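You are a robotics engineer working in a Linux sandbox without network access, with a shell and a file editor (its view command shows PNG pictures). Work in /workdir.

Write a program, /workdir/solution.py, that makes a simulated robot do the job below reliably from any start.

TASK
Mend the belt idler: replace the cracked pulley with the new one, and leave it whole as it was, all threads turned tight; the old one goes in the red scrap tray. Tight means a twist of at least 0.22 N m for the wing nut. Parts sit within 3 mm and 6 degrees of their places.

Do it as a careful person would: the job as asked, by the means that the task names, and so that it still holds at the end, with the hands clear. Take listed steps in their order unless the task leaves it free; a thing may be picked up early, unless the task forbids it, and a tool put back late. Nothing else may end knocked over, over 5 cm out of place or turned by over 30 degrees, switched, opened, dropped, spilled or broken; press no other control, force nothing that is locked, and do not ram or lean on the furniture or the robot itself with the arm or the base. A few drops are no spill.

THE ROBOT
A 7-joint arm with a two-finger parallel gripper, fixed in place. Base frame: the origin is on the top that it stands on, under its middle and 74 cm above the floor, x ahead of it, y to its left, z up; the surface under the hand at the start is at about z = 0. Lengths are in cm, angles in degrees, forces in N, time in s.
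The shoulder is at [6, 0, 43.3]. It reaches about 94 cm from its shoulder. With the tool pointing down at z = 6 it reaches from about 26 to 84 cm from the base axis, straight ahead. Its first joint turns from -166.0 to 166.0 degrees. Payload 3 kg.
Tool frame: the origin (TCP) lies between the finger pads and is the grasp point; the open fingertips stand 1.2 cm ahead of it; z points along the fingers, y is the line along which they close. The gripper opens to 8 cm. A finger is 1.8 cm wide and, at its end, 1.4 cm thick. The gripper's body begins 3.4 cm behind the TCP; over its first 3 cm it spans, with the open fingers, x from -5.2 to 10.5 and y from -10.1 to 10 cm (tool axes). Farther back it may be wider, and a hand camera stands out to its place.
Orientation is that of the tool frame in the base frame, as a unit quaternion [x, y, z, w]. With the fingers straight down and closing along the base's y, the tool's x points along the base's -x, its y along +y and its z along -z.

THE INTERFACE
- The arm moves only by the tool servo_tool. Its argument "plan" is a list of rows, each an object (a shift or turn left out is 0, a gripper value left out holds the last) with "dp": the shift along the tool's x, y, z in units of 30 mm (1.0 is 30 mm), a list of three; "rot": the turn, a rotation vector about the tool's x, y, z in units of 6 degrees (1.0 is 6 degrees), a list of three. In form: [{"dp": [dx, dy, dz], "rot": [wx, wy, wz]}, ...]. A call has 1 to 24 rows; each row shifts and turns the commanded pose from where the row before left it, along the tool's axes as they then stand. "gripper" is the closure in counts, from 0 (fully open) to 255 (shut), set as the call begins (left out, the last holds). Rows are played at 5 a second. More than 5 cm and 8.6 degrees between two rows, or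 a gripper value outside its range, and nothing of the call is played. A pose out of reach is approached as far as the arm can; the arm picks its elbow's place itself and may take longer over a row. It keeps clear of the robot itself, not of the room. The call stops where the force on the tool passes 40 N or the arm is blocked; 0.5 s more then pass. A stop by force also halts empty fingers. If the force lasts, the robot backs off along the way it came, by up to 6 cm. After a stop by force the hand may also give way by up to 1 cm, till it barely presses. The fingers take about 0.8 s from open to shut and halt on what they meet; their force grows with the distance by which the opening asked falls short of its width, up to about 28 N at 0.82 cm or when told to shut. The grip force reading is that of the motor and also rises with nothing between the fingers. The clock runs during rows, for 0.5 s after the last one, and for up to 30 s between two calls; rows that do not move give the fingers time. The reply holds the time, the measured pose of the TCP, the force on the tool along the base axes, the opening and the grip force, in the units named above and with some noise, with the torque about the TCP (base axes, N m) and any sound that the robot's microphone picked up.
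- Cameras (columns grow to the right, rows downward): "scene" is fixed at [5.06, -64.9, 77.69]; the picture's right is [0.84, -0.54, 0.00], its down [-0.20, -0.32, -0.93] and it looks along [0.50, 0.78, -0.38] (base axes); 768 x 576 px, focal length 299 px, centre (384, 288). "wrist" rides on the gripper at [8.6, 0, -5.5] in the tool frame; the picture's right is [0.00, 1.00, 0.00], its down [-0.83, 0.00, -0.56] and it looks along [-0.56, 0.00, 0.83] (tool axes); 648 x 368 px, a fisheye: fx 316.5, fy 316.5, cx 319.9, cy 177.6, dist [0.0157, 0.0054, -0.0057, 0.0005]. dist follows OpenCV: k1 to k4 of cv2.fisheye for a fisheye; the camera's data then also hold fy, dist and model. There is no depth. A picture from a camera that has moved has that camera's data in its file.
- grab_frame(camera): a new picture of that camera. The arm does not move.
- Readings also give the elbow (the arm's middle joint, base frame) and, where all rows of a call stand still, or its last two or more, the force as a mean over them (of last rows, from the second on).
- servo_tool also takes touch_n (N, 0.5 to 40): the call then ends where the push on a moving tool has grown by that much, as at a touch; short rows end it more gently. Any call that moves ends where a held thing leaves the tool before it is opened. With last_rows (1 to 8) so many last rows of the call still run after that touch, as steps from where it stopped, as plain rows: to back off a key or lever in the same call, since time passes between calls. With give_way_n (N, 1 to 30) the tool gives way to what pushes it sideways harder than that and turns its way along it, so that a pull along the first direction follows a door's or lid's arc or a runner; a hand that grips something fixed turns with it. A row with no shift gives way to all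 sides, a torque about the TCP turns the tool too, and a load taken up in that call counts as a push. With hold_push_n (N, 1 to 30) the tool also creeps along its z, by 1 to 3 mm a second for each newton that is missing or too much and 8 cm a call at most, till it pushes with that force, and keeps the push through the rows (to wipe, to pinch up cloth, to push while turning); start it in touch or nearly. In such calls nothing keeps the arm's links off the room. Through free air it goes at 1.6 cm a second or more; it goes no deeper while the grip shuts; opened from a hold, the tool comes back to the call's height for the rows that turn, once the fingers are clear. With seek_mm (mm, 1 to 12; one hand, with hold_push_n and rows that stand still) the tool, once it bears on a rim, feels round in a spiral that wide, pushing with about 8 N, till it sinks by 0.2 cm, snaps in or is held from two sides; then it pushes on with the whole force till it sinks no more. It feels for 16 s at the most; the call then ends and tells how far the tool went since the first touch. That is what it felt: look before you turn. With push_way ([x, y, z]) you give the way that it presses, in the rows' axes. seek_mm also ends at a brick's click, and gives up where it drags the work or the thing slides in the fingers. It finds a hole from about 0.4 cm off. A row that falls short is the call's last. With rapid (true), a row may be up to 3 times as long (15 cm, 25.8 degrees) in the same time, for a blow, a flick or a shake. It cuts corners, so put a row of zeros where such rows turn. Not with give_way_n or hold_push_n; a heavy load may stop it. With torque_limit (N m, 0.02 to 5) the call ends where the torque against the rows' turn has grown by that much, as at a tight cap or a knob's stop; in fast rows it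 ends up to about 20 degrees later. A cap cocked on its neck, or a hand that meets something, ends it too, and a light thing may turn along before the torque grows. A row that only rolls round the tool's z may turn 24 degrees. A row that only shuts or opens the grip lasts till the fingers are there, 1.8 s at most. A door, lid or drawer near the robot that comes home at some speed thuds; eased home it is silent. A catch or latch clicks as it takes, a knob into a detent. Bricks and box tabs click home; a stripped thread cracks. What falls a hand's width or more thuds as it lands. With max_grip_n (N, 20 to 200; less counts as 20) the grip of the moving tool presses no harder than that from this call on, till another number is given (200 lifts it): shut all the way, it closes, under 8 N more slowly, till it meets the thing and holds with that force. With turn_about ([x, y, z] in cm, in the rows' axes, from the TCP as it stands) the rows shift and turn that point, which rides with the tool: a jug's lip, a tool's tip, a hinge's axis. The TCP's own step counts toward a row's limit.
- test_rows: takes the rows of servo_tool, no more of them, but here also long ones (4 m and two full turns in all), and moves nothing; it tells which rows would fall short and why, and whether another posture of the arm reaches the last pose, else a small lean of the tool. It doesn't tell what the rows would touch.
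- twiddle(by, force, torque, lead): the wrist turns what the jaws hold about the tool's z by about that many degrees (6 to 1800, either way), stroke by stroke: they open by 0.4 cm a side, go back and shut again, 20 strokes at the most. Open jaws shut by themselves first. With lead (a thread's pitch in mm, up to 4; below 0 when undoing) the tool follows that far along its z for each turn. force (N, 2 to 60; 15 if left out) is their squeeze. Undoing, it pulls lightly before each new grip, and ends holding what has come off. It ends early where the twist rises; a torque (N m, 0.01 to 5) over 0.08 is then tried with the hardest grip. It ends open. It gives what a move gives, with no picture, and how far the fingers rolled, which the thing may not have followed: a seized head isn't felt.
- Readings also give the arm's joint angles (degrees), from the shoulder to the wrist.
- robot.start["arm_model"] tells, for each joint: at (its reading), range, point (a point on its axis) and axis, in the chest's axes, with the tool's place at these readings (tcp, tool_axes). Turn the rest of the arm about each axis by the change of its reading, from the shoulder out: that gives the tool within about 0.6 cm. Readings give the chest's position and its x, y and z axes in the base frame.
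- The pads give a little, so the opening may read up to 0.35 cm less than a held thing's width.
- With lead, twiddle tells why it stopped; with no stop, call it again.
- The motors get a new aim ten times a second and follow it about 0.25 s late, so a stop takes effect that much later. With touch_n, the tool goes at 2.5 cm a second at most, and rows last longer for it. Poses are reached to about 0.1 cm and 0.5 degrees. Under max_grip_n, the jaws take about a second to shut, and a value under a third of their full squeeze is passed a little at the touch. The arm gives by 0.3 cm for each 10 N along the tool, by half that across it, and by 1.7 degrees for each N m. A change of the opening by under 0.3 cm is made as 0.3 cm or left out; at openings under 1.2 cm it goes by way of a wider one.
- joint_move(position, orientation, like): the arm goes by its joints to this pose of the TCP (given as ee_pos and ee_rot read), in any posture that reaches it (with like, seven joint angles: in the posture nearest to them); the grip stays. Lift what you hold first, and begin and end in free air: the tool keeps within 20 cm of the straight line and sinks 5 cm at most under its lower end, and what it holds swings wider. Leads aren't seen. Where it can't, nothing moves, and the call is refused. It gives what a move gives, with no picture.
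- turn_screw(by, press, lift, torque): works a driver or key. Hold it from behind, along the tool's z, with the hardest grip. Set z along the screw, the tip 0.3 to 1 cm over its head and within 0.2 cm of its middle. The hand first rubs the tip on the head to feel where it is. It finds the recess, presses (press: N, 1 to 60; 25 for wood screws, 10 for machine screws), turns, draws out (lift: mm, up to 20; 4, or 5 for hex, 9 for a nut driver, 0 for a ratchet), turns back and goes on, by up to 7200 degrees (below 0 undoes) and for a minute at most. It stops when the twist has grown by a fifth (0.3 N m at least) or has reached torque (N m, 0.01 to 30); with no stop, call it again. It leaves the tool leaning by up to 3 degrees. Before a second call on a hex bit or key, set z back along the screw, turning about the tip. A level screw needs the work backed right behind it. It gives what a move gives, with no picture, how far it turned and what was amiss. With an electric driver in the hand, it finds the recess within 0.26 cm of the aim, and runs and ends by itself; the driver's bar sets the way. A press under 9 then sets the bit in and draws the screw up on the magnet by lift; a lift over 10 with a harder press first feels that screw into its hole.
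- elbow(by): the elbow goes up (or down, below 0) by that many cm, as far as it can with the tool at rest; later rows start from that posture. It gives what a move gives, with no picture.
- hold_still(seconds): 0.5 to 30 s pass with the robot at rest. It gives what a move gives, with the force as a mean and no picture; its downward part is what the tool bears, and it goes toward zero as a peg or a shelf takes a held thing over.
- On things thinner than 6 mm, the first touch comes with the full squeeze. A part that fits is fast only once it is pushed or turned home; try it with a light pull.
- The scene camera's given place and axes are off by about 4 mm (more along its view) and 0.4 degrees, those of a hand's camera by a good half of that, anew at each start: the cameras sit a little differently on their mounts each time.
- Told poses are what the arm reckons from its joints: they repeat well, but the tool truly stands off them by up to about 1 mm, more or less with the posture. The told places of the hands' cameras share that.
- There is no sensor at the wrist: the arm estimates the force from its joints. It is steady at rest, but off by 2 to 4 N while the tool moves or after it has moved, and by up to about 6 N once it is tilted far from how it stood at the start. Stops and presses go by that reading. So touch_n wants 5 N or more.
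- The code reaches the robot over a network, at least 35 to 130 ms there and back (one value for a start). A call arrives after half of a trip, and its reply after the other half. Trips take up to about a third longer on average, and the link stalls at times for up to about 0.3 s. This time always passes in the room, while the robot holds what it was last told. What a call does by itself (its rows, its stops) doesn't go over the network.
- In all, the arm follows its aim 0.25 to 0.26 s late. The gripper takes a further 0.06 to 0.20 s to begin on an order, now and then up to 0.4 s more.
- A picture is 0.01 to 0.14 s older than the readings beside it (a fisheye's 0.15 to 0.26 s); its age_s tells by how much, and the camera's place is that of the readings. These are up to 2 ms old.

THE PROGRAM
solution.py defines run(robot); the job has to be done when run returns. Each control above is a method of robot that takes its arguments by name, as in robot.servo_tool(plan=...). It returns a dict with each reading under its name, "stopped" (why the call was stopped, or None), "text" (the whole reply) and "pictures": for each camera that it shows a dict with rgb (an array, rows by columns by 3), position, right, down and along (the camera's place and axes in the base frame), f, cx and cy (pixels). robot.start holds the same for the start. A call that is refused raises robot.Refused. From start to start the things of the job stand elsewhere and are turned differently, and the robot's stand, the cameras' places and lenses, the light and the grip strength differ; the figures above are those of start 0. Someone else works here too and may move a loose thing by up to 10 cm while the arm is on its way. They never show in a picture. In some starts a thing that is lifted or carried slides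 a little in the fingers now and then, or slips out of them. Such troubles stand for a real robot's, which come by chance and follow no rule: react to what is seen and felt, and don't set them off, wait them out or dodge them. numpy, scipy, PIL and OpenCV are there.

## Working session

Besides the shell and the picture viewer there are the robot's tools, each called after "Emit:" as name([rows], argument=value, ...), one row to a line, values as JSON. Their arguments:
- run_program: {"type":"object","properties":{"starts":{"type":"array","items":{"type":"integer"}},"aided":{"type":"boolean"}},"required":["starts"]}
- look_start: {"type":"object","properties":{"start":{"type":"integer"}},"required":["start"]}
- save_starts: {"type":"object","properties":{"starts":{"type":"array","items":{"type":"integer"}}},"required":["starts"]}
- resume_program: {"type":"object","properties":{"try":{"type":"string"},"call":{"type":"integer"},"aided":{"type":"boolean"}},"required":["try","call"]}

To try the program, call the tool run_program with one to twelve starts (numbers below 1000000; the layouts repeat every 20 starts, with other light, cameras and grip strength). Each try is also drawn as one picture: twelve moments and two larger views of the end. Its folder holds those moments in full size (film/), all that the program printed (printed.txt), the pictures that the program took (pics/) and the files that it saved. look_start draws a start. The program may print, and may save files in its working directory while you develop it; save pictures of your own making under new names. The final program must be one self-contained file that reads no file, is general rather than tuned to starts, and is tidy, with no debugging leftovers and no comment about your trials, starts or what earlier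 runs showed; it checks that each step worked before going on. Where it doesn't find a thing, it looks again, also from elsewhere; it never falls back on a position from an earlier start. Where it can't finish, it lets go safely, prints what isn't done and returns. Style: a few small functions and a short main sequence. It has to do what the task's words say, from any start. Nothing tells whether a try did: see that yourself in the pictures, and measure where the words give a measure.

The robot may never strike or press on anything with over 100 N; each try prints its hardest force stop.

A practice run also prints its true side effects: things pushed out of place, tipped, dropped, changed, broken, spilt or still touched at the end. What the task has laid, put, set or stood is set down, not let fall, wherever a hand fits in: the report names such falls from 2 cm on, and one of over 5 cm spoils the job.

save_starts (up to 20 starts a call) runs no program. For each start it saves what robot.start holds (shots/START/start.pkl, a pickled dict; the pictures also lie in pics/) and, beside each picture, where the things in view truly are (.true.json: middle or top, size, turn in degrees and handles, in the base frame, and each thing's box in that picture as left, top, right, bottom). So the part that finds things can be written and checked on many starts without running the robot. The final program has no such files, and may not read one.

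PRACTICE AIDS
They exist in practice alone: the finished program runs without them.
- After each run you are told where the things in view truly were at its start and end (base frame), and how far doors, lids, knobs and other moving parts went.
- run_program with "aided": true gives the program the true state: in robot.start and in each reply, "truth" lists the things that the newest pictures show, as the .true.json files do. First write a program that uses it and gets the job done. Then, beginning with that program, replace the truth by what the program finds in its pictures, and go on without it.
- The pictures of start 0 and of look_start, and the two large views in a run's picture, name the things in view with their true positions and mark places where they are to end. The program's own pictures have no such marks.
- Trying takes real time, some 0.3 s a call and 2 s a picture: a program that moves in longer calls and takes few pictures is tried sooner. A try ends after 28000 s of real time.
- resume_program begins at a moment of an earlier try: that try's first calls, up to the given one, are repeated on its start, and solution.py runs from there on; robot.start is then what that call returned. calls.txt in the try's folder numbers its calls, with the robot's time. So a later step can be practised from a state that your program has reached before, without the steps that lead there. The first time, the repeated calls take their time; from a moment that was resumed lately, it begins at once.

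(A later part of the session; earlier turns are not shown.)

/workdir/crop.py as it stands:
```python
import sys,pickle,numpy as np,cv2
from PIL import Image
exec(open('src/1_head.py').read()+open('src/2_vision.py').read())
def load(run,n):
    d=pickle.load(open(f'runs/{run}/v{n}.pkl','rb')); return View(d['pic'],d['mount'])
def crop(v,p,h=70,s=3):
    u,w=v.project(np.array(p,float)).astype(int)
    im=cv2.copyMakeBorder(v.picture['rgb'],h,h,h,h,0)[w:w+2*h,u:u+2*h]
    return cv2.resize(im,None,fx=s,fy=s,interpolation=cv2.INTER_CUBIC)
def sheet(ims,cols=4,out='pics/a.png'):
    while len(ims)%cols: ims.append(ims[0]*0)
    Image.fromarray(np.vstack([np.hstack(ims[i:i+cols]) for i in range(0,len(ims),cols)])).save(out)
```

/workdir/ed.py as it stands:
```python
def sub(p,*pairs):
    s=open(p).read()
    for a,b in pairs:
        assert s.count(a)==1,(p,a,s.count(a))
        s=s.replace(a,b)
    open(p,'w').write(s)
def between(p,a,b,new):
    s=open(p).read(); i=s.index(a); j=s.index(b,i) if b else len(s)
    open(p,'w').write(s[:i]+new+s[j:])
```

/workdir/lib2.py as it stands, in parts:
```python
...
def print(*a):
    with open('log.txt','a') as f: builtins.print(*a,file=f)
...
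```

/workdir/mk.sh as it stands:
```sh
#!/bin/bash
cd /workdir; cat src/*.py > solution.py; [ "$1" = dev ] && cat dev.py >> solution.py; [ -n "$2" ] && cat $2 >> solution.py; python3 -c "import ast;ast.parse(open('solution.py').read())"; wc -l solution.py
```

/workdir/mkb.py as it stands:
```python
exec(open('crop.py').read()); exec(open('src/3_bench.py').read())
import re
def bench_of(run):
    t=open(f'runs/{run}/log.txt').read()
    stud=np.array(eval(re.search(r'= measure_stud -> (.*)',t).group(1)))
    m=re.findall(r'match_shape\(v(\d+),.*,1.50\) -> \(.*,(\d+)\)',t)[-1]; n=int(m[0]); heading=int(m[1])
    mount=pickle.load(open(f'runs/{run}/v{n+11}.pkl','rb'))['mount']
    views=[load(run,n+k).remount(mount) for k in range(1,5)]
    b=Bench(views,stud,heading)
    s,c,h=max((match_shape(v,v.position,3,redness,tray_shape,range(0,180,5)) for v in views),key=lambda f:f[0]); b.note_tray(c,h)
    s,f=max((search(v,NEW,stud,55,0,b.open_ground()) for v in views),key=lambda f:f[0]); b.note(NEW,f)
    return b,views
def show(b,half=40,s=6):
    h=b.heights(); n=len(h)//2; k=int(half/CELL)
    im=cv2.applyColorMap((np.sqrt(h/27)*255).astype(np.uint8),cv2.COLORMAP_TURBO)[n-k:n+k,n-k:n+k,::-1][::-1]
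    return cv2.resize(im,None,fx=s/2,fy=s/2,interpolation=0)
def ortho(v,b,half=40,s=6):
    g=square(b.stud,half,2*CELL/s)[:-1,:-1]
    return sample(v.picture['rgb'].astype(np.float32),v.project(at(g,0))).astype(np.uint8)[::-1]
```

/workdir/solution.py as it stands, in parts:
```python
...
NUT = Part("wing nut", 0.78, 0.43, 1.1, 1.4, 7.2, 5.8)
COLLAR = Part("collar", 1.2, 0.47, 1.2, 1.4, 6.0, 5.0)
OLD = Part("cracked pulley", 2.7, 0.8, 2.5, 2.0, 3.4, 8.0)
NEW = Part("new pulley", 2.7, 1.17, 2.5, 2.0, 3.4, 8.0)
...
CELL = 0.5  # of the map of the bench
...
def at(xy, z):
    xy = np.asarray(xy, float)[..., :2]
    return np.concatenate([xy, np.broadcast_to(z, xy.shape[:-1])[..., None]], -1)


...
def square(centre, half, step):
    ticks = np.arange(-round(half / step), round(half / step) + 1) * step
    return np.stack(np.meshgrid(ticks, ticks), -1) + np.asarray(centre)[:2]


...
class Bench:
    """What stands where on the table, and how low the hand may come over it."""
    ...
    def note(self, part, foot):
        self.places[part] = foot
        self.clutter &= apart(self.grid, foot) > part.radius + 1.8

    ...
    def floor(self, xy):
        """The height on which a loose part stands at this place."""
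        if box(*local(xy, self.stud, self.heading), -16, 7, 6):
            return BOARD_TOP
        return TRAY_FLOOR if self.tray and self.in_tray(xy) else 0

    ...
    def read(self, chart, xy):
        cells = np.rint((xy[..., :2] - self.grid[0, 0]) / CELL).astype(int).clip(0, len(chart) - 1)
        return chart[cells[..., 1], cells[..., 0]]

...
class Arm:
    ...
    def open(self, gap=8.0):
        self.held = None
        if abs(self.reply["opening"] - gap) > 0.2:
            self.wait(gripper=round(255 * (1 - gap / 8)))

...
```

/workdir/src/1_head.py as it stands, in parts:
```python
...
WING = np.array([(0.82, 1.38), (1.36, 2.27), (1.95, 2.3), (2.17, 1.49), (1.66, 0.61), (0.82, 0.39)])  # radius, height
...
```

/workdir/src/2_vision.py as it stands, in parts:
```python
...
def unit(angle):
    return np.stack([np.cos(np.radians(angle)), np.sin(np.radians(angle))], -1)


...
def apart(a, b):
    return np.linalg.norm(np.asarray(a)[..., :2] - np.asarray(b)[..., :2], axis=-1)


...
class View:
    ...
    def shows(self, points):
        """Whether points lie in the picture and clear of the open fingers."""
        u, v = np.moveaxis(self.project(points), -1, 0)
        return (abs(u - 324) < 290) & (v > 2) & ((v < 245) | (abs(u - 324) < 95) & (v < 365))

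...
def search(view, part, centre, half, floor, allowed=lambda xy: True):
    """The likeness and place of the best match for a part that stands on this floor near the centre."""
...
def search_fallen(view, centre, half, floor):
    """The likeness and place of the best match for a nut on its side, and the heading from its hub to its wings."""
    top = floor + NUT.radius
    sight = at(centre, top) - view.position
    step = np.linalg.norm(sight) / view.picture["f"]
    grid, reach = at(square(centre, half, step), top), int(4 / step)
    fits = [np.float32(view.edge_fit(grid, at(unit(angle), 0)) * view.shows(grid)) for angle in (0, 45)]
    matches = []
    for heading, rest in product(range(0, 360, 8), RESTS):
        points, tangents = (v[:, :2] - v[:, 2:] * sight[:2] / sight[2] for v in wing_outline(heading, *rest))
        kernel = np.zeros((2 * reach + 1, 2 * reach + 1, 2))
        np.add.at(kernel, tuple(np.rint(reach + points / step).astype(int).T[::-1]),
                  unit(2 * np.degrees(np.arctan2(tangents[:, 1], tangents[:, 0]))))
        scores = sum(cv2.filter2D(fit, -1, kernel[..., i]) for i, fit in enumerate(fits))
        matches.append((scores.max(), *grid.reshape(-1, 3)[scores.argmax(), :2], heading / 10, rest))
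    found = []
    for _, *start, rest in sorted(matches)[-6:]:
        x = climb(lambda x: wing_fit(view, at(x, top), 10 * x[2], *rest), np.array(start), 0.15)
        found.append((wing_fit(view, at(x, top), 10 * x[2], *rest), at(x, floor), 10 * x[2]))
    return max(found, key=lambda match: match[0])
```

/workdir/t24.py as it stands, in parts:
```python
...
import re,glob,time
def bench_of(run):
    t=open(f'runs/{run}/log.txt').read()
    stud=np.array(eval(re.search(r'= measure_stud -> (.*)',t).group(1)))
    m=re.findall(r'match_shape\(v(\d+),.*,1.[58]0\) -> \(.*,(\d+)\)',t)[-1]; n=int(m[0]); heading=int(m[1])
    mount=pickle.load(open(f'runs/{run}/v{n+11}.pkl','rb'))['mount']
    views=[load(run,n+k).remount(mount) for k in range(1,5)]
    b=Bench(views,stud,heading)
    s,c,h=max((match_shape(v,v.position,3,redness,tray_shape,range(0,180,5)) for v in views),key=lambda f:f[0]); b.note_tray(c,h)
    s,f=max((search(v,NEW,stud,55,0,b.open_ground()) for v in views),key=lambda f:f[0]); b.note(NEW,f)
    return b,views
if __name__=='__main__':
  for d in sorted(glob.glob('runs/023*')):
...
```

```bash
cd /workdir && python3 - <<'E'
import re
s=open('t24.py').read()
fn=s[s.index('def bench_of'):s.index("if __name__")]
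m=open('mkb.py').read()
m=m[:m.index('def bench_of')]+fn.replace("    return b,views","    b.mount=mount\n    return b,views")+m[m.index('def show'):]
open('mkb.py','w').write(m)
E
cat > mkres.py <<'E'
# build resume.py: benches of earlier tries, keyed by hand position
exec(open('mkb.py').read())
import zlib,base64,sys
D=[]
for r,p in [('023_start46',(37.1,43.1)),('023_start47',(55,3.3)),('023_start51',(36.9,36)),('023_start52',(57.3,12)),('023_start69',(24.4,37.8)),('023_start79',(22.3,43.5)),('023_start43',(27,55))]:
    b,_=bench_of(r); d=dict(b.__dict__); d.pop('grid'); d['fixtures']=d['fixtures'].astype(np.float16); d['places']={k.name:v.tolist() for k,v in b.places.items()}
    d={k:(v.tolist() if isinstance(v,np.ndarray) else (v[0].tolist(),v[1]) if k=='tray' else v) for k,v in d.items()}
    D.append((r,p,d))
blob=base64.b64encode(zlib.compress(pickle.dumps(D),9)).decode()
open('resume.py','w').write('''
import zlib,base64
_D=_pk.loads(zlib.decompress(base64.b64decode("%s")))
def survey(arm):
    r,p,d=[x for x in _D if x[0].endswith(_START)][0]; b=Bench.__new__(Bench)
    for k,v in d.items(): setattr(b,k,np.array(v) if k in('stud','unseen','clutter','fixtures','mount') else v)
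    b.tray=(np.array(d['tray'][0]),d['tray'][1]); b.grid=square(b.stud,75,CELL); arm.mount=b.mount
    b.places={q:np.array(d['places'][q.name]) for q in (NUT,COLLAR,OLD,NEW)}
    b.note(NUT,at(arm.position,b.floor(arm.position))); return b
STEPS=STEPS[:1]
'''%blob)
E
python3 mkres.py && wc -c resume.py && cat > mr.sh <<'E'
#!/bin/bash
cd /workdir; bash mk.sh dev resume.py >/dev/null; echo "_START='$1'" >> solution.py
E
bash mr.sh 47
```

```text
53504 resume.py
```

Emit:
resume_program(try="023_start47", call=137, aided=true)

```text
start 47: the program ran to its end; ended at 260 s after 37 calls; force stops 0; side effects: none; picture: runs/024_start47/film.png
truly, at the start (base frame, cm): new pulley middle [62.0, 29.3, 1.3], turned -2.0 degrees; spacer collar middle [49.1, 12.4, 6.6], turned -135.0 degrees; wing nut middle [49.1, 12.4, 8.4], turned -135.0 degrees; cracked pulley middle [49.1, 12.4, 4.7], turned -135.0 degrees; red scrap tray top [40.4, -3.9, 0.4], turned -141.0 degrees; leaflet middle [68.2, -20.5, 13.3], turned -127.0 degrees; scrap tray middle [40.4, -3.9, 1.8], turned -141.0 degrees
truly, at the end (base frame, cm): new pulley middle [62.0, 29.3, 1.3], turned -2.0 degrees; spacer collar middle [49.1, 12.4, 6.6], turned -135.0 degrees; wing nut middle [39.0, 18.9, 1.2], turned -138.0 degrees; cracked pulley middle [49.1, 12.4, 4.7], turned -135.0 degrees; red scrap tray top [40.4, -3.9, 0.4], turned -141.0 degrees; scrap tray middle [40.4, -3.9, 1.8], turned -141.0 degrees; ribbon reel middle [40.3, 48.8, 0.9], turned -144.0 degrees
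```

```bash
cd /workdir && cat runs/024_start47/log.txt | cut -c1-200
```

```text
> find(wing nut) #0
 = best_pose(wing nut,([54.97, 3.34, 0.0]),5.80) -> [54.97, 3.34, 1.4, 135.0, 0.0]
 = search(v1,wing nut,[54.97, 3.34, 0.0],14,0) -> (0.48,[56.84, 4.07, 0.0])
 = search(v1,wing nut,[54.97, 3.34, 0.0],14,1.80) -> (0.43,[57.36, 3.29, 1.8])
 = search_fallen(v1,[54.97, 3.34, 0.0],6,0) -> (0.71,[56.93, 6.42, 0.0],336.20)
 > stand_up([56.93, 6.42, 0.0],336.20) #7
  = best_pose(wing nut,([57.11, 6.34, 0.0]),5.80,(516.20)) -> [57.11, 6.34, 1.4, 156.2, -20.0]
  . servo {'touch_n': 7} t 227.8 [57.14, 6.4, 1.43] F [-0.5, -1.6, -0.1] T -0.2 op 5.75 j3 -3.6  ['stopped in row 11: the force on the tool changed by as much ']
  . servo {'gripper': 255} t 229.9 [57.14, 6.4, 1.51] F [-0.6, -1.7, -1.0] T -0.17 op 4.1 j3 -3.7  []
  > set_down(arr,(65.00)) #21
   = best_pose(wing nut,arr,5.40) -> [39.08, 18.84, 1.4, 150.0, 45.0]
   . servo {'touch_n': 7} t 242.3 [39.07, 18.78, 1.81] F [-0.6, -2.1, -0.6] T 0.1 op 4.1 j3 -27.4  ['stopped in row 24: the force on the tool changed by as much ']
 !! find Trouble the wing nut keeps falling over
> find(wing nut) #27
 = best_pose(wing nut,([39.08, 18.84, 0.0]),5.80) -> [39.08, 18.84, 1.4, -30.0, 0.0]
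 . elbow {'by': 20} t 254.1 [38.99, 18.84, 12.49] F [-0.1, -1.2, -0.8] T 0.04 op 5.4 j3 -12.6  ['out of reach, approached as far as the arm can: row 1']
 = search(v2,wing nut,[39.08, 18.84, 0.0],14,0) -> (0.83,[38.98, 18.84, 0.0])
 = search(v2,wing nut,[39.08, 18.84, 0.0],14,1.80) -> (0.76,[38.2, 19.31, 1.8])
 = wings(v2,[38.98, 18.84, 0.0]) -> (0.29,45)
= find -> ([38.98, 18.84, 0.0],v2)
END 259.6 [ 0.13  0.18 -0.27  0.03  0.07  0.03]
```

View /workdir/runs/024_start47/film.png

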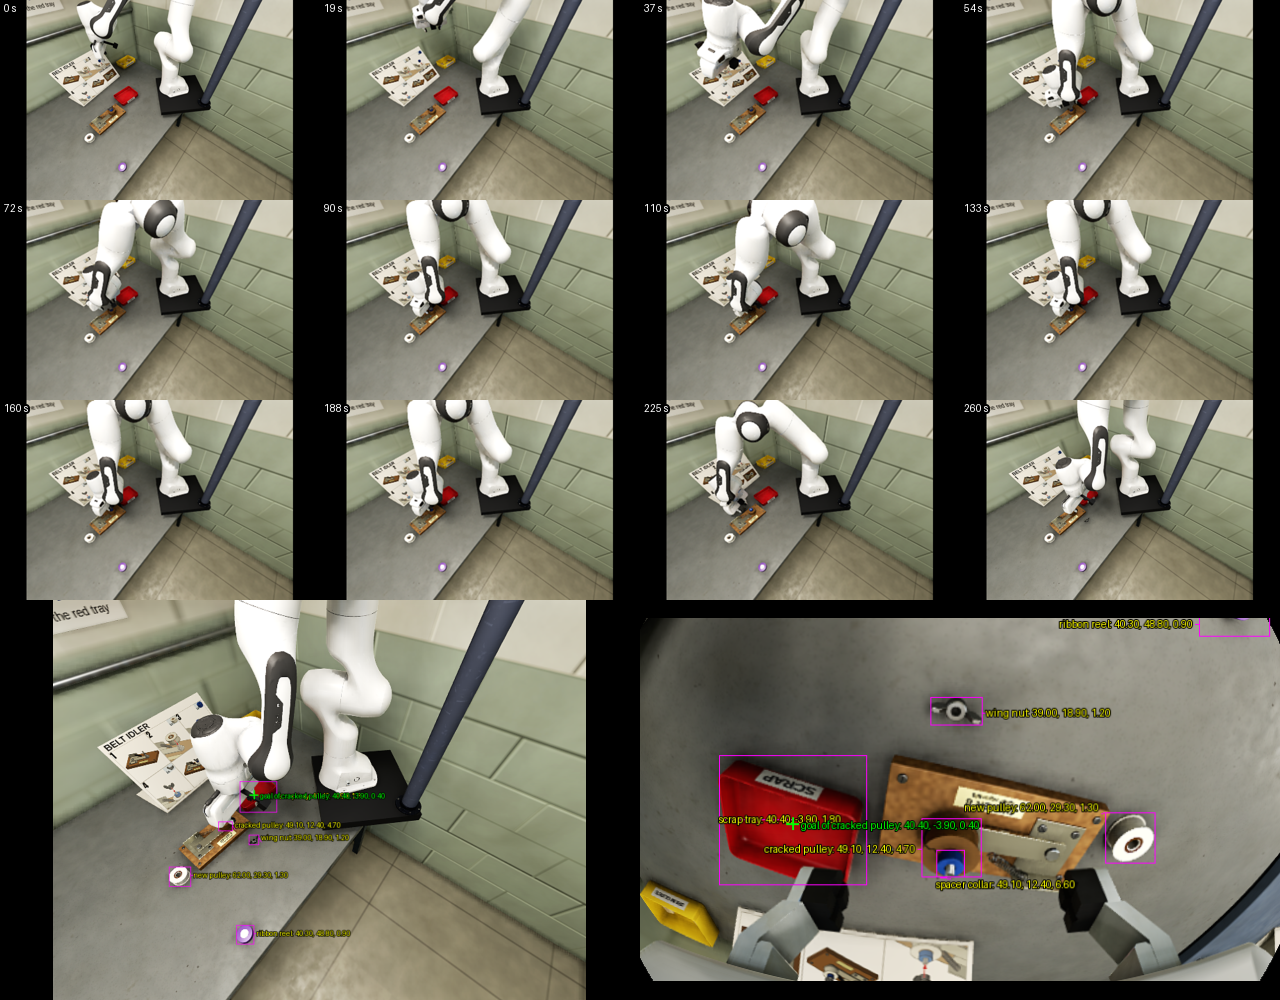

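```bash
cd /workdir && sed -i 's/r,p,d=\[x for x in _D if x\[0\].endswith(_START)\]\[0\]/r,p,d=min(_D,key=lambda x:apart(x[1],arm.position))/; s/(37.1,43.1)/(37.9,40.5)/; s/(24.4,37.8)/(22,40.4)/; s/(22.3,43.5)/(19,43.5)/' mkres.py && for s in 46 51 52 69 79 43; do grep -A2 "Slip the wing" runs/023_start$s/log.txt | grep best_pose | tail -1 | cut -c1-70; done
```

```text
 = best_pose(wing nut,([40.01, 40.76, 1.5]),5.80) -> [40.01, 40.76, 2.
 = best_pose(wing nut,([39.63, 33.89, 1.5]),5.80) -> [39.63, 33.89, 2.
 = best_pose(wing nut,([58.22, 8.22, 0.0]),5.80) -> [58.22, 8.22, 1.4,
 = best_pose(wing nut,([22.0, 40.41, 0.0]),5.80) -> [22.0, 40.41, 1.4,
 = best_pose(wing nut,([18.58, 43.51, 0.0]),5.80) -> [18.58, 43.51, 1.
 = best_pose(wing nut,([26.86, 45.94, 0.0]),5.80) -> [26.86, 45.94, 1.
```

```bash
cd /workdir && sed -i "s/for r,p in \[.*\]:/for r,p in [('023_start46',(40,40.8)),('023_start47',(55,3.3)),('023_start51',(39.6,33.9)),('023_start52',(58.2,8.2)),('023_start69',(22,40.4)),('023_start79',(18.6,43.5)),('023_start43',(26.9,45.9))]:/" mkres.py && sed -i 's/    b.note(NUT,at(arm.position,b.floor(arm.position))); return b/    if r.endswith("43"): b.places.pop(OLD); b.note(NEW,at(b.stud,3.4))\n    b.note(NUT,at(arm.position,b.floor(arm.position))); return b/' mkres.py && python3 mkres.py && bash mk.sh dev resume.py; sed -n 164,169p runs/023_start43/log.txt | cut -c1-150
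```

```text
1083 solution.py
 . servo {'gripper': 255} t 461.9 [31.97, 58.57, 1.42] F [-0.3, -0.4, 0.0] T 0.19 op 1.61 j3 -26.1  []
> put_on_stud() #346
 !! DROP wing nut [24.17 52.97 10.82]
 !! put_on_stud Slip the wing nut slipped out of the fingers
> find(wing nut) #349
 = spot_on_stud(v36,wing nut) -> None
```

Emit:
resume_program(try="023_start79", call=121, aided=true)

```text
start 79: the program ran to its end; ended at 266 s after 49 calls; force stops 0; side effects: none; picture: runs/025_start79/film.png
truly, at the start (base frame, cm): new pulley middle [27.1, 66.1, 1.3], turned 53.0 degrees; spacer collar middle [26.0, 43.5, 6.6], turned -90.0 degrees; wing nut middle [26.0, 43.5, 8.4], turned -90.0 degrees; cracked pulley middle [26.0, 43.5, 4.7], turned -90.0 degrees; red scrap tray top [26.8, 23.4, 0.4], turned -78.0 degrees; leaflet middle [57.0, 35.5, 13.3], turned -101.0 degrees; scrap tray middle [26.8, 23.4, 1.8], turned -78.0 degrees
truly, at the end (base frame, cm): new pulley middle [27.1, 66.1, 1.3], turned 53.0 degrees; spacer collar middle [26.0, 43.5, 6.6], turned -90.0 degrees; wing nut middle [15.2, 46.7, 0.8], turned 118.0 degrees; cracked pulley middle [26.0, 43.5, 4.7], turned -90.0 degrees; red scrap tray top [26.8, 23.4, 0.4], turned -78.0 degrees; scrap tray middle [26.8, 23.4, 1.8], turned -78.0 degrees; ribbon reel middle [-6.0, 63.0, 0.9], turned -99.0 degrees
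```

Emit:
resume_program(try="023_start46", call=138, aided=true)

```text
start 46: the program ran to its end; ended at 506 s after 198 calls; force stops 0; side effects: none; picture: runs/026_start46/film.png
truly, at the start (base frame, cm): new pulley middle [37.0, 21.7, 1.3], turned 167.0 degrees; spacer collar middle [35.7, 44.2, 6.6], turned 45.0 degrees; wing nut middle [35.7, 44.2, 8.4], turned 45.0 degrees; cracked pulley middle [35.7, 44.2, 4.7], turned 45.0 degrees; red scrap tray top [56.0, 50.7, 0.4], turned 29.0 degrees; ribbon reel middle [44.5, 7.8, 0.9], turned 36.0 degrees
truly, at the end (base frame, cm): new pulley middle [37.0, 21.7, 1.3], turned 167.0 degrees; spacer collar middle [35.8, 44.2, 6.6], turned 34.0 degrees; wing nut middle [38.7, 35.4, 0.9], turned -26.0 degrees; cracked pulley middle [35.7, 44.2, 4.7], turned 45.0 degrees; red scrap tray top [56.0, 50.7, 0.4], turned 29.0 degrees; scrap tray middle [56.0, 50.7, 1.8], turned 29.0 degrees; leaflet middle [11.2, 49.1, 13.3], turned 53.0 degrees
Stopped: the jaws did not shut on the wing nut. Not done: take off the wing nut.
```

Emit:
resume_program(try="023_start51", call=126, aided=true)

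```text
start 51: the program ran to its end; ended at 385 s after 105 calls; force stops 0; side effects: none; picture: runs/027_start51/film.png
truly, at the start (base frame, cm): new pulley middle [40.1, 9.5, 1.3], turned -177.0 degrees; spacer collar middle [35.7, 37.1, 6.6], turned 45.0 degrees; wing nut middle [35.7, 37.1, 8.4], turned 45.0 degrees; cracked pulley middle [35.7, 37.1, 4.7], turned 45.0 degrees; red scrap tray top [60.3, 55.3, 0.4], turned 15.0 degrees; ribbon reel middle [44.5, 0.7, 0.9], turned 36.0 degrees
truly, at the end (base frame, cm): new pulley middle [40.1, 9.5, 1.3], turned -177.0 degrees; spacer collar middle [35.7, 37.1, 6.6], turned 45.0 degrees; wing nut middle [46.0, 30.7, 1.2], turned 43.0 degrees; cracked pulley middle [35.7, 37.1, 4.7], turned 45.0 degrees; red scrap tray top [60.3, 55.3, 0.4], turned 15.0 degrees; scrap tray middle [60.3, 55.3, 1.8], turned 15.0 degrees; ribbon reel middle [44.5, 0.7, 0.9], turned 36.0 degrees; leaflet middle [23.2, 63.9, 13.3], turned 58.0 degrees
```

Emit:
resume_program(try="023_start52", call=129, aided=true)

```text
start 52: the program ran to its end; ended at 281 s after 49 calls; force stops 0; side effects: none; picture: runs/028_start52/film.png
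truly, at the start (base frame, cm): new pulley middle [49.1, -2.3, 1.3], turned -1.0 degrees; spacer collar middle [56.5, 16.0, 6.6], turned 0.0 degrees; wing nut middle [56.5, 16.0, 8.4], turned 0.0 degrees; cracked pulley middle [56.5, 16.0, 4.7], turned 0.0 degrees; red scrap tray top [84.6, 7.3, 0.4], turned -22.0 degrees; leaflet middle [48.5, 36.6, 13.3], turned -1.0 degrees; oil can middle [2.0, 57.0, 7.9], turned 12.0 degrees
truly, at the end (base frame, cm): new pulley middle [49.1, -2.3, 1.3], turned -1.0 degrees; spacer collar middle [56.5, 16.0, 6.6], turned 0.0 degrees; wing nut middle [59.5, 3.2, 1.2], turned -137.0 degrees; cracked pulley middle [56.5, 16.0, 4.7], turned 0.0 degrees; red scrap tray top [84.6, 7.3, 0.4], turned -22.0 degrees; scrap tray middle [84.6, 7.3, 1.8], turned -22.0 degrees; ribbon reel middle [37.0, -16.0, 0.9], turned -9.0 degrees; leaflet middle [48.5, 36.6, 13.3], turned -1.0 degrees
```

Emit:
resume_program(try="023_start69", call=127, aided=true)

```text
start 69: the program ran to its end; ended at 303 s after 73 calls; force stops 0; side effects: none; picture: runs/029_start69/film.png
truly, at the start (base frame, cm): new pulley middle [51.2, 62.1, 1.3], turned -63.0 degrees; spacer collar middle [27.9, 33.6, 6.6], turned -135.0 degrees; wing nut middle [27.9, 33.6, 8.4], turned -135.0 degrees; cracked pulley middle [27.9, 33.6, 4.7], turned -135.0 degrees; red scrap tray top [7.0, 27.9, 0.4], turned -109.0 degrees; leaflet middle [49.0, 12.1, 13.3], turned -132.0 degrees
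truly, at the end (base frame, cm): new pulley middle [51.2, 62.1, 1.3], turned -63.0 degrees; spacer collar middle [27.9, 33.6, 6.6], turned -135.0 degrees; wing nut middle [19.9, 43.0, 1.2], turned -147.0 degrees; cracked pulley middle [27.9, 33.6, 4.7], turned -135.0 degrees; red scrap tray top [7.0, 27.9, 0.4], turned -109.0 degrees; scrap tray middle [7.0, 27.9, 1.8], turned -109.0 degrees; ribbon reel middle [19.1, 70.0, 0.9], turned -144.0 degrees; leaflet middle [49.0, 12.1, 13.3], turned -132.0 degrees
```

```bash
cd /workdir && for r in 025_start79 027_start51 028_start52 029_start69; do echo == $r; grep -v "elbow\|joint {}\| = search(" runs/$r/log.txt | cut -c1-150; done; echo == 46; grep -v "elbow\|joint {}\| = search(" runs/026_start46/log.txt | cut -c1-150 | head -40
```

```text
== 025_start79
> find(wing nut) #0
 = best_pose(wing nut,([18.59, 43.49, 0.0]),5.80) -> [18.59, 43.49, 1.4, 0.0, -15.0]
 = search_fallen(v1,[18.59, 43.49, 0.0],6,0) -> (0.64,[22.67, 46.89, 0.0],20.12)
 = search_fallen(v2,[18.59, 43.49, 0.0],15,0) -> (0.78,[12.26, 43.94, 0.0],122.58)
 = best_pose(wing nut,([12.26, 43.94, 0.0]),5.80) -> [12.26, 43.94, 1.4, 225.0, 0.0]
 = search_fallen(v3,[12.26, 43.94, 0.0],3,0) -> (0.96,[12.14, 43.93, 0.0],123.77)
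 > stand_up([12.14, 43.93, 0.0],123.77) #21
  = best_pose(wing nut,([12.03, 44.1, 0.0]),5.80,(123.77)) -> [12.03, 44.1, 1.4, 123.77, 40.0]
  . servo {'touch_n': 7} t 240.1 [11.99, 44.11, 1.53] F [0.2, 0.9, 1.2] T -0.03 op 5.76 j3 -24.4  ['stopped in row 10: the force on the tool changed b
  . servo {'gripper': 255} t 242.5 [11.99, 44.12, 1.61] F [0.7, 0.7, 0.6] T 0.01 op 4.24 j3 -24.6  []
  > set_down(arr,(-60.00)) #35
   = best_pose(wing nut,arr,5.54) -> [13.52, 45.51, 1.4, 30.0, -20.0]
   . servo {'touch_n': 7} t 254.1 [13.61, 45.58, 1.92] F [0.8, 1.9, 1.7] T 0.3 op 4.24 j3 -4.8  ['stopped in row 24: the force on the tool changed by 
 !! find Trouble the wing nut keeps falling over
> find(wing nut) #41
 = best_pose(wing nut,([13.52, 45.51, 0.0]),5.80) -> [13.52, 45.51, 1.4, 15.0, 0.0]
 = wings(v4,[14.57, 46.34, 0.0]) -> (0.34,108)
= find -> ([14.57, 46.34, 0.0],v4)
END 265.7 [-0.14 -0.03  0.25 -0.02  0.04  0.05]
== 027_start51
> find(wing nut) #0
 = best_pose(wing nut,([39.62, 33.91, 1.8]),5.80) -> [39.62, 33.91, 3.2, -30.0, 15.0]
 = search_fallen(v1,[39.62, 33.91, 1.8],6,1.80) -> (0.46,[35.99, 38.51, 1.8],8.85)
 = spot_on_stud(v2,wing nut) -> None
 = search_fallen(v2,[35.7, 37.17],6,1.80) -> (0.56,[38.64, 39.02, 1.8],149.39)
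 = search_fallen(v3,[39.62, 33.91, 1.8],15,0) -> (0.50,[27.14, 27.42, 0.0],14.54)
 = best_pose(wing nut,([26.27, 33.84, 0.0]),5.80) -> [26.27, 33.84, 1.4, 135.0, 0.0]
 = search_fallen(v4,[26.27, 33.84, 0.0],3,1.80) -> (0.42,[26.4, 33.51, 1.8],40.38)
 = search_fallen(v5,[39.62, 33.91, 1.8],15,0) -> (0.54,[34.87, 36.44, 0.0],135.22)
 = best_pose(wing nut,([40.09, 8.97, 0.0]),5.80) -> [40.09, 8.97, 1.4, 135.0, 0.0]
 = search_fallen(v6,[40.09, 8.97, 0.0],3,0) -> (0.52,[39.21, 8.83, 0.0],-0.79)
 = search_fallen(v7,[39.62, 33.91, 1.8],15,0) -> (0.51,[27.19, 27.37, 0.0],9.69)
 = best_pose(wing nut,([27.86, 26.03, 0.0]),5.80) -> [27.86, 26.03, 1.4, 105.0, 15.0]
 = search_fallen(v8,[27.86, 26.03, 0.0],3,1.80) -> (0.39,[29.12, 24.6, 1.8],47.87)
 = search_fallen(v9,[39.62, 33.91, 1.8],15,0) -> (0.60,[31.67, 40.87, 0.0],278.74)
 = best_pose(wing nut,([31.67, 40.87, 0.0]),5.80) -> [31.67, 40.87, 1.4, 105.0, 15.0]
 = search_fallen(v10,[31.67, 40.87, 0.0],3,1.80) -> (0.37,[33.31, 38.79, 1.8],11.42)
 = search_fallen(v11,[39.62, 33.91, 1.8],15,0) -> (0.64,[44.56, 27.31, 0.0],333.32)
 = best_pose(wing nut,([44.56, 27.31, 0.0]),5.80) -> [44.56, 27.31, 1.4, 150.0, 0.0]
 = search_fallen(v12,[44.56, 27.31, 0.0],3,0) -> (0.68,[44.5, 27.28, 0.0],332.74)
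 > stand_up([44.5, 27.28, 0.0],332.74) #78
  = best_pose(wing nut,([44.68, 27.19, 0.0]),5.80,(512.74)) -> [44.68, 27.19, 1.4, 152.74, -20.0]
  . servo {'touch_n': 7} t 354.3 [44.72, 27.2, 1.48] F [2.6, -0.6, -1.5] T 0.01 op 5.8 j3 15.5  ['stopped in row 10: the force on the tool changed by 
  . servo {'gripper': 255} t 356.5 [44.73, 27.19, 1.59] F [2.8, -0.4, -1.9] T -0.03 op 4.12 j3 15.5  []
  > set_down(arr,(65.00)) #90
   = best_pose(wing nut,arr,5.42) -> [46.2, 30.67, 1.4, -30.0, 45.0]
   . servo {'touch_n': 7} t 371.1 [46.22, 30.69, 1.88] F [4.1, -0.7, 0.0] T 0.1 op 4.12 j3 -23.5  ['stopped in row 24: the force on the tool changed b
 !! find Trouble the wing nut keeps falling over
> find(wing nut) #97
 = best_pose(wing nut,([46.2, 30.67, 0.0]),5.80) -> [46.2, 30.67, 1.4, 135.0, 0.0]
 = wings(v13,[46.06, 30.74, 0.0]) -> (0.32,45)
= find -> ([46.06, 30.74, 0.0],v13)
END 385.4 [ 0.05 -0.05  0.9  -0.05 -0.05 -0.05]
== 028_start52
> find(wing nut) #0
 = best_pose(wing nut,([58.23, 8.21, 0.0]),5.80) -> [58.23, 8.21, 1.4, 90.0, -15.0]
 = search_fallen(v1,[58.23, 8.21, 0.0],6,0) -> (0.84,[54.86, 7.06, 0.0],233.02)
 > stand_up([54.86, 7.06, 0.0],233.02) #6
  = best_pose(wing nut,([54.74, 6.9, 0.0]),5.80,(413.02)) -> [54.74, 6.9, 1.4, 53.02, -20.0]
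  . servo {'touch_n': 7} t 225.4 [54.6, 6.89, 2.9] F [0.1, 0.5, 0.2] T 0.08 op 5.81 j3 23.7  ['stopped in row 24: the force on the tool changed by as 
  . servo {'gripper': 255} t 228.0 [54.78, 6.88, 3.03] F [1.0, 0.5, -0.9] T 0.08 op 0.0 j3 25.1  []
  !! stand_up Trouble the jaws did not shut on the wing nut
 !! find Trouble the jaws did not shut on the wing nut
> find(wing nut) #16
 = best_pose(wing nut,([54.86, 7.06, 0.0]),5.80) -> [54.86, 7.06, 1.4, 90.0, 0.0]
 = search_fallen(v2,[54.86, 7.06, 0.0],6,0) -> (0.72,[56.08, 6.41, 0.0],255.12)
 > stand_up([56.08, 6.41, 0.0],255.12) #23
  = best_pose(wing nut,([56.02, 6.21, 0.0]),5.80,(435.12)) -> [56.02, 6.21, 1.4, 75.12, -5.0]
  . servo {'touch_n': 7} t 254.2 [56.04, 6.16, 1.26] F [1.2, 1.8, 0.2] T 0.15 op 5.8 j3 0.7  ['stopped in row 12: the force on the tool changed by as 
  . servo {'gripper': 255} t 256.5 [55.94, 6.24, 1.37] F [1.1, 2.4, 0.4] T 0.02 op 4.05 j3 0.8  []
  > set_down(arr,(50.00)) #35
   = best_pose(wing nut,arr,5.35) -> [58.53, 3.38, 1.4, -30.0, 45.0]
   . servo {'touch_n': 7} t 268.3 [58.51, 3.51, 1.86] F [3.2, 0.3, -3.6] T 0.3 op 4.03 j3 -27.9  ['stopped in row 24: the force on the tool changed by
 !! find Trouble the wing nut keeps falling over
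> find(wing nut) #41
 = best_pose(wing nut,([58.53, 3.38, 0.0]),5.80) -> [58.53, 3.38, 1.4, 75.0, 0.0]
 = wings(v3,[59.45, 3.09, 0.0]) -> (0.28,45)
= find -> ([59.45, 3.09, 0.0],v3)
END 280.7 [-0.01  0.07  0.31 -0.05  0.15  0.1 ]
== 029_start69
> find(wing nut) #0
 = best_pose(wing nut,([22.0, 40.42, 0.0]),5.80) -> [22.0, 40.42, 1.4, -30.0, -15.0]
 = search_fallen(v1,[22.0, 40.42, 0.0],6,0) -> (0.82,[24.2, 42.14, 0.0],103.78)
 > stand_up([24.2, 42.14, 0.0],103.78) #8
  = best_pose(wing nut,([24.15, 42.33, 0.0]),5.80,(103.78)) -> [24.15, 42.33, 1.4, 103.78, 40.0]
  . servo {'touch_n': 7} t 218.5 [24.15, 42.45, 2.74] F [-1.0, 0.3, 4.4] T 0.05 op 5.75 j3 9.6  ['stopped in row 4: the force on the tool changed by a
  . servo {'gripper': 255} t 221.0 [24.18, 42.34, 2.81] F [-1.0, 1.1, 1.6] T 0.01 op 0.0 j3 9.9  []
  !! stand_up Trouble the jaws did not shut on the wing nut
 !! find Trouble the jaws did not shut on the wing nut
> find(wing nut) #20
 = best_pose(wing nut,([24.2, 42.14, 0.0]),5.80) -> [24.2, 42.14, 1.4, -30.0, -15.0]
 = search_fallen(v2,[24.2, 42.14, 0.0],6,0) -> (0.94,[23.7, 41.37, 0.0],172.63)
 > stand_up([23.7, 41.37, 0.0],172.63) #27
  = best_pose(wing nut,([23.5, 41.39, 0.0]),5.80,(352.63)) -> [23.5, 41.39, 1.4, -7.37, -20.0]
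  . servo {'touch_n': 7} t 245.8 [23.49, 41.38, 3.08] F [-1.1, 0.3, 2.2] T -0.01 op 5.75 j3 -27.0  ['stopped in row 23: the force on the tool changed 
  . servo {'gripper': 255} t 248.3 [23.52, 41.37, 3.16] F [0.3, -0.9, 1.2] T -0.02 op 0.0 j3 -27.7  []
  !! stand_up Trouble the jaws did not shut on the wing nut
 !! find Trouble the jaws did not shut on the wing nut
> find(wing nut) #38
 = best_pose(wing nut,([23.7, 41.37, 0.0]),5.80) -> [23.7, 41.37, 1.4, -30.0, -15.0]
 = search_fallen(v3,[23.7, 41.37, 0.0],6,0) -> (0.89,[24.37, 42.66, 0.0],161.26)
 > stand_up([24.37, 42.66, 0.0],161.26) #45
  = best_pose(wing nut,([24.18, 42.72, 0.0]),5.80,(341.26)) -> [24.18, 42.72, 1.4, -18.74, -20.0]
  . servo {'touch_n': 7} t 275.0 [24.19, 42.72, 1.48] F [-0.7, -0.4, 2.5] T 0.09 op 5.81 j3 -25.9  ['stopped in row 10: the force on the tool changed 
  . servo {'gripper': 255} t 277.4 [24.2, 42.69, 1.59] F [-1.8, -0.6, 1.9] T 0.06 op 4.08 j3 -26.3  []
  > set_down(arr,(65.00)) #59
   = best_pose(wing nut,arr,5.38) -> [19.94, 43.12, 1.4, 105.0, 45.0]
   . servo {'touch_n': 7} t 289.9 [19.9, 43.11, 1.8] F [-0.6, 0.0, 0.8] T 0.1 op 4.08 j3 16.5  ['stopped in row 24: the force on the tool changed by a
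 !! find Trouble the wing nut keeps falling over
> find(wing nut) #65
 = best_pose(wing nut,([19.94, 43.12, 0.0]),5.80) -> [19.94, 43.12, 1.4, -30.0, 0.0]
 = wings(v4,[19.91, 43.01, 0.0]) -> (0.31,36)
= find -> ([19.91, 43.01, 0.0],v4)
END 303.0 [ 0.32 -0.09  0.18 -0.03  0.08 -0.01]
== 46
> find(wing nut) #0
 = best_pose(wing nut,([39.99, 40.77, 1.8]),5.80) -> [39.99, 40.77, 3.2, 150.0, -15.0]
 = search_fallen(v1,[39.99, 40.77, 1.8],6,1.80) -> (0.67,[36.77, 36.44, 1.8],56.26)
 = spot_on_stud(v2,wing nut) -> None
 = search_fallen(v2,[35.7, 44.25],6,1.80) -> (0.61,[38.35, 45.69, 1.8],109.04)
 = search_fallen(v3,[39.99, 40.77, 1.8],15,0) -> (0.88,[38.94, 35.49, 0.0],243.43)
 = best_pose(wing nut,([38.94, 35.49, 0.0]),5.80) -> [38.94, 35.49, 1.4, 135.0, -15.0]
 = search_fallen(v4,[38.94, 35.49, 0.0],3,0) -> (0.95,[38.78, 35.48, 0.0],243.48)
 > stand_up([38.78, 35.48, 0.0],243.48) #26
  = best_pose(wing nut,([38.69, 35.31, 0.0]),5.80,(423.48)) -> [38.69, 35.31, 1.4, 63.48, -20.0]
  . servo {'touch_n': 7} t 261.7 [38.65, 35.24, 3.31] F [-1.0, -0.1, -0.2] T -0.05 op 5.77 j3 -5.5  ['stopped in row 5: the force on the tool changed 
  . servo {'gripper': 255} t 264.3 [38.64, 35.2, 3.4] F [0.0, 0.5, -1.3] T -0.07 op 0.0 j3 -5.3  []
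  !! stand_up Trouble the jaws did not shut on the wing nut
 !! find Trouble the jaws did not shut on the wing nut
> find(wing nut) #38
 = best_pose(wing nut,([38.78, 35.48, 0.0]),5.80) -> [38.78, 35.48, 1.4, 135.0, -15.0]
 = search_fallen(v5,[38.78, 35.48, 0.0],6,0) -> (0.95,[38.78, 35.49, 0.0],244.27)
 > stand_up([38.78, 35.49, 0.0],244.27) #45
  = best_pose(wing nut,([38.69, 35.31, 0.0]),5.80,(424.27)) -> [38.69, 35.31, 1.4, 64.27, -20.0]
  . servo {'touch_n': 7} t 289.7 [38.66, 35.31, 3.29] F [0.2, -0.9, 1.2] T -0.07 op 5.77 j3 -4.0  ['stopped in row 5: the force on the tool changed by
  . servo {'gripper': 255} t 292.1 [38.68, 35.33, 3.38] F [0.8, -1.0, -1.4] T -0.09 op 0.0 j3 -4.1  []
  !! stand_up Trouble the jaws did not shut on the wing nut
 !! find Trouble the jaws did not shut on the wing nut
> find(wing nut) #56
 = best_pose(wing nut,([38.78, 35.49, 0.0]),5.80) -> [38.78, 35.49, 1.4, 135.0, -15.0]
 = search_fallen(v6,[38.78, 35.49, 0.0],6,0) -> (0.95,[38.77, 35.46, 0.0],243.95)
 > stand_up([38.77, 35.46, 0.0],243.95) #63
  = best_pose(wing nut,([38.68, 35.28, 0.0]),5.80,(423.95)) -> [38.68, 35.28, 1.4, 63.95, -20.0]
  . servo {'touch_n': 7} t 320.4 [38.66, 35.26, 3.28] F [-0.1, -1.0, 1.0] T 0.02 op 5.77 j3 -2.9  ['stopped in row 4: the force on the tool changed by
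  . servo {'gripper': 255} t 322.9 [38.67, 35.27, 3.4] F [0.2, -0.9, -0.9] T 0.0 op 0.0 j3 -2.9  []
  !! stand_up Trouble the jaws did not shut on the wing nut
 !! find Trouble the jaws did not shut on the wing nut
> find(wing nut) #78
 = best_pose(wing nut,([38.77, 35.46, 0.0]),5.80) -> [38.77, 35.46, 1.4, 135.0, -15.0]
 = search_fallen(v7,[38.77, 35.46, 0.0],6,0) -> (0.94,[38.78, 35.5, 0.0],244.58)
 > stand_up([38.78, 35.5, 0.0],244.58) #85
  = best_pose(wing nut,([38.69, 35.32, 0.0]),5.80,(424.58)) -> [38.69, 35.32, 1.4, 64.58, -20.0]
  . servo {'touch_n': 7} t 347.9 [38.7, 35.3, 3.3] F [0.4, 0.1, -1.1] T 0.1 op 5.8 j3 -2.7  ['stopped in row 4: the force on the tool changed by as mu
  . servo {'gripper': 255} t 350.5 [38.72, 35.36, 3.38] F [0.8, -0.3, -1.2] T 0.13 op 0.0 j3 -2.7  []
  !! stand_up Trouble the jaws did not shut on the wing nut
```

```bash
cd /workdir && cat > t25.py <<'E'
exec(open('mkb.py').read())
import collections,glob,re
def eps(v,e):
    gx, gy = (cv2.Sobel(v.log, cv2.CV_32F, *order, scale=1 / 8) for order in ((1, 0), (0, 1)))
    xx, yy, xy = (gx * gx).mean(2), (gy * gy).mean(2), (gx * gy).mean(2)
    v.edges = np.dstack([xx - yy, 2 * xy]) / (xx + yy + e ** 2)[..., None]; return v
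v=load('025_start79',4); print('79 v4',search_fallen(v,np.array([14.57,46.34,0]),3,0),search(v,NUT,np.array([14.57,46.34,0]),3,0))
ims=[crop(v,(15.2,46.7,.8),40,4)]
for n in (3,5,7,9,11,12):
    v=load('027_start51',n); p=np.array([44.5,27.3,.8]); ims.append(crop(v,p,40,4))
    out=[]
    for e in (.04,.02):
        s,f,h=search_fallen(eps(v,e),p+(3,3,0),12,0); s2,f2,h=search_fallen(v,p,1,0); out.append('best %.2f err %.1f true %.2f'%(s,apart(f,p),s2))
    print(n,v.shows(p),out)
sheet(ims,4)
L=pickle.load(open('lying.pkl','rb')); G=collections.defaultdict(list)
for x in L:
    if 14<x[5]<25 and x[6]<14 and x[0][-2:] in('52','47','43'): G[x[0]].append(x)
    if 35<x[5] and x[6]<14 and x[0][-2:] in('52',): G['hi'].append(x)
for k,xs in G.items():
    for r,n,p,tilt,_,z,d in xs[::max(1,len(xs)//3)][:3]:
        v=load(r,n); out=[]
        for e in (.04,.02):
            s2,f2,h=search_fallen(eps(v,e),p,1,0); o=max(search_fallen(v,p+at(8*unit(a),0),4,0)[0] for a in (0,120,240)); out.append('true %.2f other %.2f'%(s2,o))
        print(k,n,out)
E
time python3 t25.py
```

```text
79 v4 (np.float64(0.7659133995655811), array([15.11266323, 46.59842812,  0.        ]), np.float64(29.1268191761515)) (np.float64(0.7614697501896404), array([14.56552165, 46.33979865,  0.        ]))
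3 True ['best 0.46 err 1.8 true 0.30', 'best 0.52 err 0.8 true 0.36']
5 True ['best 0.46 err 1.8 true 0.33', 'best 0.52 err 1.8 true 0.38']
7 True ['best 0.44 err 8.6 true 0.36', 'best 0.45 err 1.6 true 0.43']
9 True ['best 0.58 err 9.1 true 0.35', 'best 0.60 err 9.1 true 0.43']
11 True ['best 0.64 err 0.1 true 0.43', 'best 0.69 err 0.1 true 0.48']
12 True ['best 0.52 err 10.0 true 0.58', 'best 0.57 err 0.0 true 0.64']
023_start43 66 ['true 0.27 other 0.52', 'true 0.30 other 0.58']
023_start47 19 ['true 0.27 other 0.65', 'true 0.43 other 0.68']
023_start47 81 ['true 0.42 other 0.67', 'true 0.43 other 0.70']
023_start47 138 ['true 0.29 other 0.62', 'true 0.29 other 0.65']
023_start52 15 ['true 0.38 other 0.73', 'true 0.37 other 0.78']
023_start52 39 ['true 0.29 other 0.44', 'true 0.33 other 0.53']
023_start52 90 ['true 0.91 other 0.67', 'true 0.68 other 0.70']
hi 21 ['true 0.47 other 0.53', 'true 0.52 other 0.57']
hi 71 ['true 0.35 other 0.48', 'true 0.35 other 0.52']
hi 120 ['true 0.44 other 0.47', 'true 0.48 other 0.53']
real	0m42.431s
user	0m42.476s
sys	0m0.108s
```

View /workdir/pics/a.png

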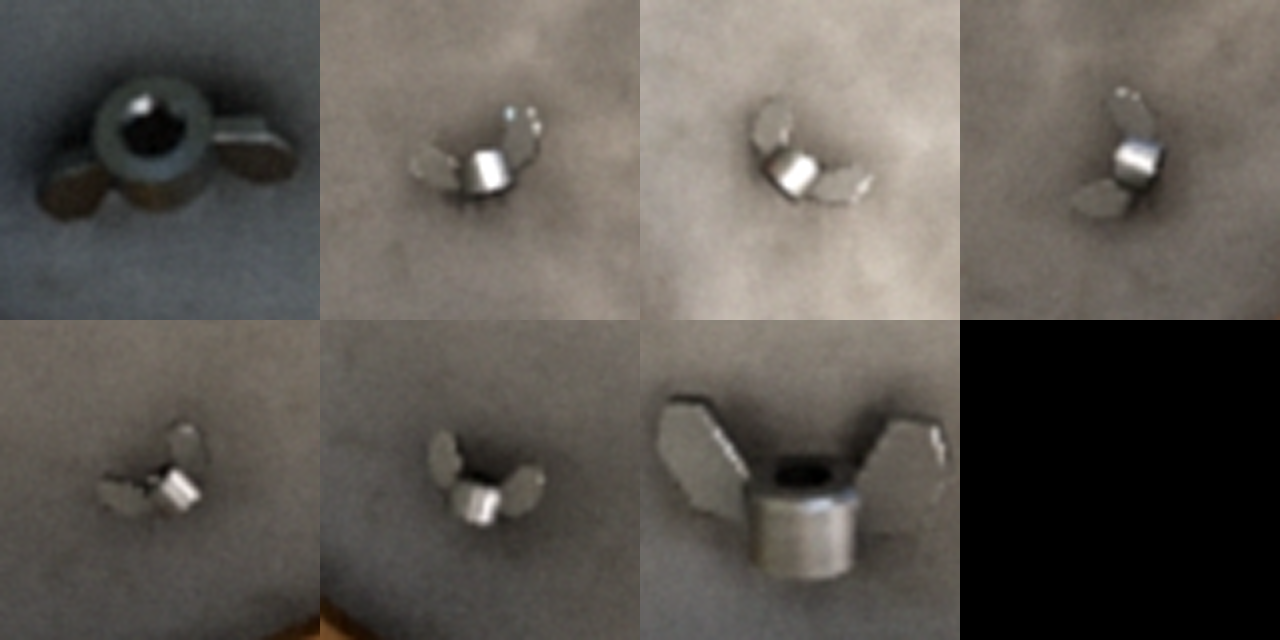

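```bash
cd /workdir && python3 - <<'E'
from ed import *
sub('src/2_vision.py',('grid, reach = at(square(centre, half, step), top), int(4 / step)','grid, reach = at(square(centre, half + 2.5, step), top), int(4 / step)'),
('cv2.filter2D(fit, -1, kernel[..., i]) for i, fit in enumerate(fits))','cv2.filter2D(fit, -1, kernel[..., i], borderType=cv2.BORDER_CONSTANT)\n                     for i, fit in enumerate(fits))'))
E
cat > t26.py <<'E'
exec(open('mkb.py').read())
import collections,sys
V=sys.argv[1]
def wing_outline(heading, tilt=0, roll=0, faces=(1,)):
    turn = Rot.from_euler("ZYZ", [heading, tilt, 90 + roll], degrees=True)
    lines=[[(side * radius, 0.17 * face, height - NUT.height) for radius, height in WING] for side in (-1, 1) for face in faces]
    if V in '12': lines+=[at(.8*unit(np.linspace(25,155,6)),h) for h in ((-1.1,) if V=='1' else (-1.1,0))]
    corners = np.array([turn.apply(l) for l in lines])
    sides = np.diff(corners, axis=1)
    points = [corners[:, :-1] + share * sides for share in (0.2, 0.4, 0.6, 0.8)]
    return np.reshape(points, (-1, 3)), np.reshape([sides] * 4, (-1, 3))
L=pickle.load(open('lying.pkl','rb')); G=collections.defaultdict(list)
for x in L:
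    if 14<x[5]<25 and x[6]<12: G[x[0],x[3],'lo'].append(x)
    if 35<x[5] and x[6]<14: G[x[0],x[3],'hi'].append(x)
R=collections.defaultdict(list)
for k,xs in G.items():
    for r,n,p,tilt,_,z,d in xs[::max(1,len(xs)//3)][:3]:
        v=load(r,n); s,f,h=search_fallen(v,p+(.5,.5,0),1,0)
        R[k[2],'true'].append((round(s,2) if apart(f,p)<.6 else -round(s,2),r[-2:],n))
        o=max((search_fallen(v,p+at(7*unit(a),0),2,0) for a in (0,90,180,270)),key=lambda m:m[0]*(apart(m[1],p)>2))
        R[k[2],'other'].append((round(o[0],2),r[-2:],n))
for k in sorted(R): print(V,k,' '.join('%.2f(%s/%d)'%x for x in sorted(R[k],reverse=k[1]=='other')[:8]))
E
(python3 t26.py 0 & python3 t26.py 1; wait; python3 t26.py 2)
```

```text
0 ('hi', 'other') 0.59(47/20) 0.57(47/125) 0.53(52/120) 0.52(43/37) 0.51(46/78) 0.50(52/21) 0.49(52/71) 0.49(46/48)
0 ('hi', 'true') -0.48(51/18) -0.43(51/56) -0.43(51/75) 0.60(52/120) 0.61(52/21) 0.64(52/71) 0.77(47/80) 0.82(47/20)
0 ('lo', 'other') 0.75(52/15) 0.66(69/14) 0.66(52/88) 0.66(52/37) 0.59(46/45) 0.57(79/18) 0.56(47/19) 0.55(51/25)
0 ('lo', 'true') 0.62(43/66) 0.63(46/77) 0.65(51/80) 0.68(47/166) 0.69(47/132) 0.70(47/19) 0.71(51/25) 0.80(52/37)
1 ('hi', 'other') 0.64(51/18) 0.62(52/21) 0.62(47/20) 0.61(52/120) 0.60(47/125) 0.59(52/71) 0.59(47/80) 0.57(79/15)
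1 ('hi', 'true') -0.55(52/120) -0.51(52/21) -0.42(51/75) -0.39(51/56) 0.46(51/18) 0.56(52/71) 0.65(46/48) 0.65(47/125)
1 ('lo', 'other') 0.63(52/15) 0.61(46/45) 0.59(47/132) 0.58(47/166) 0.56(69/14) 0.56(46/16) 0.55(52/88) 0.55(46/77)
1 ('lo', 'true') 0.47(46/77) 0.55(43/66) 0.57(47/166) 0.58(51/25) 0.61(47/132) 0.64(47/19) 0.66(51/80) 0.76(46/45)
2 ('hi', 'other') 0.65(52/120) 0.64(46/18) 0.63(52/71) 0.63(47/125) 0.62(52/21) 0.62(46/48) 0.61(47/20) 0.60(46/78)
2 ('hi', 'true') -0.63(46/78) -0.62(46/18) -0.62(46/48) -0.58(52/120) -0.56(47/80) -0.56(52/21) -0.52(52/71) -0.51(51/18)
2 ('lo', 'other') 0.60(52/88) 0.59(69/14) 0.59(52/37) 0.59(46/16) 0.57(46/45) 0.56(52/15) 0.54(47/166) 0.53(47/132)
2 ('lo', 'true') -0.52(46/77) -0.49(47/19) -0.46(47/132) -0.44(43/66) -0.44(47/166) 0.39(51/25) 0.52(52/88) 0.58(52/37)
```

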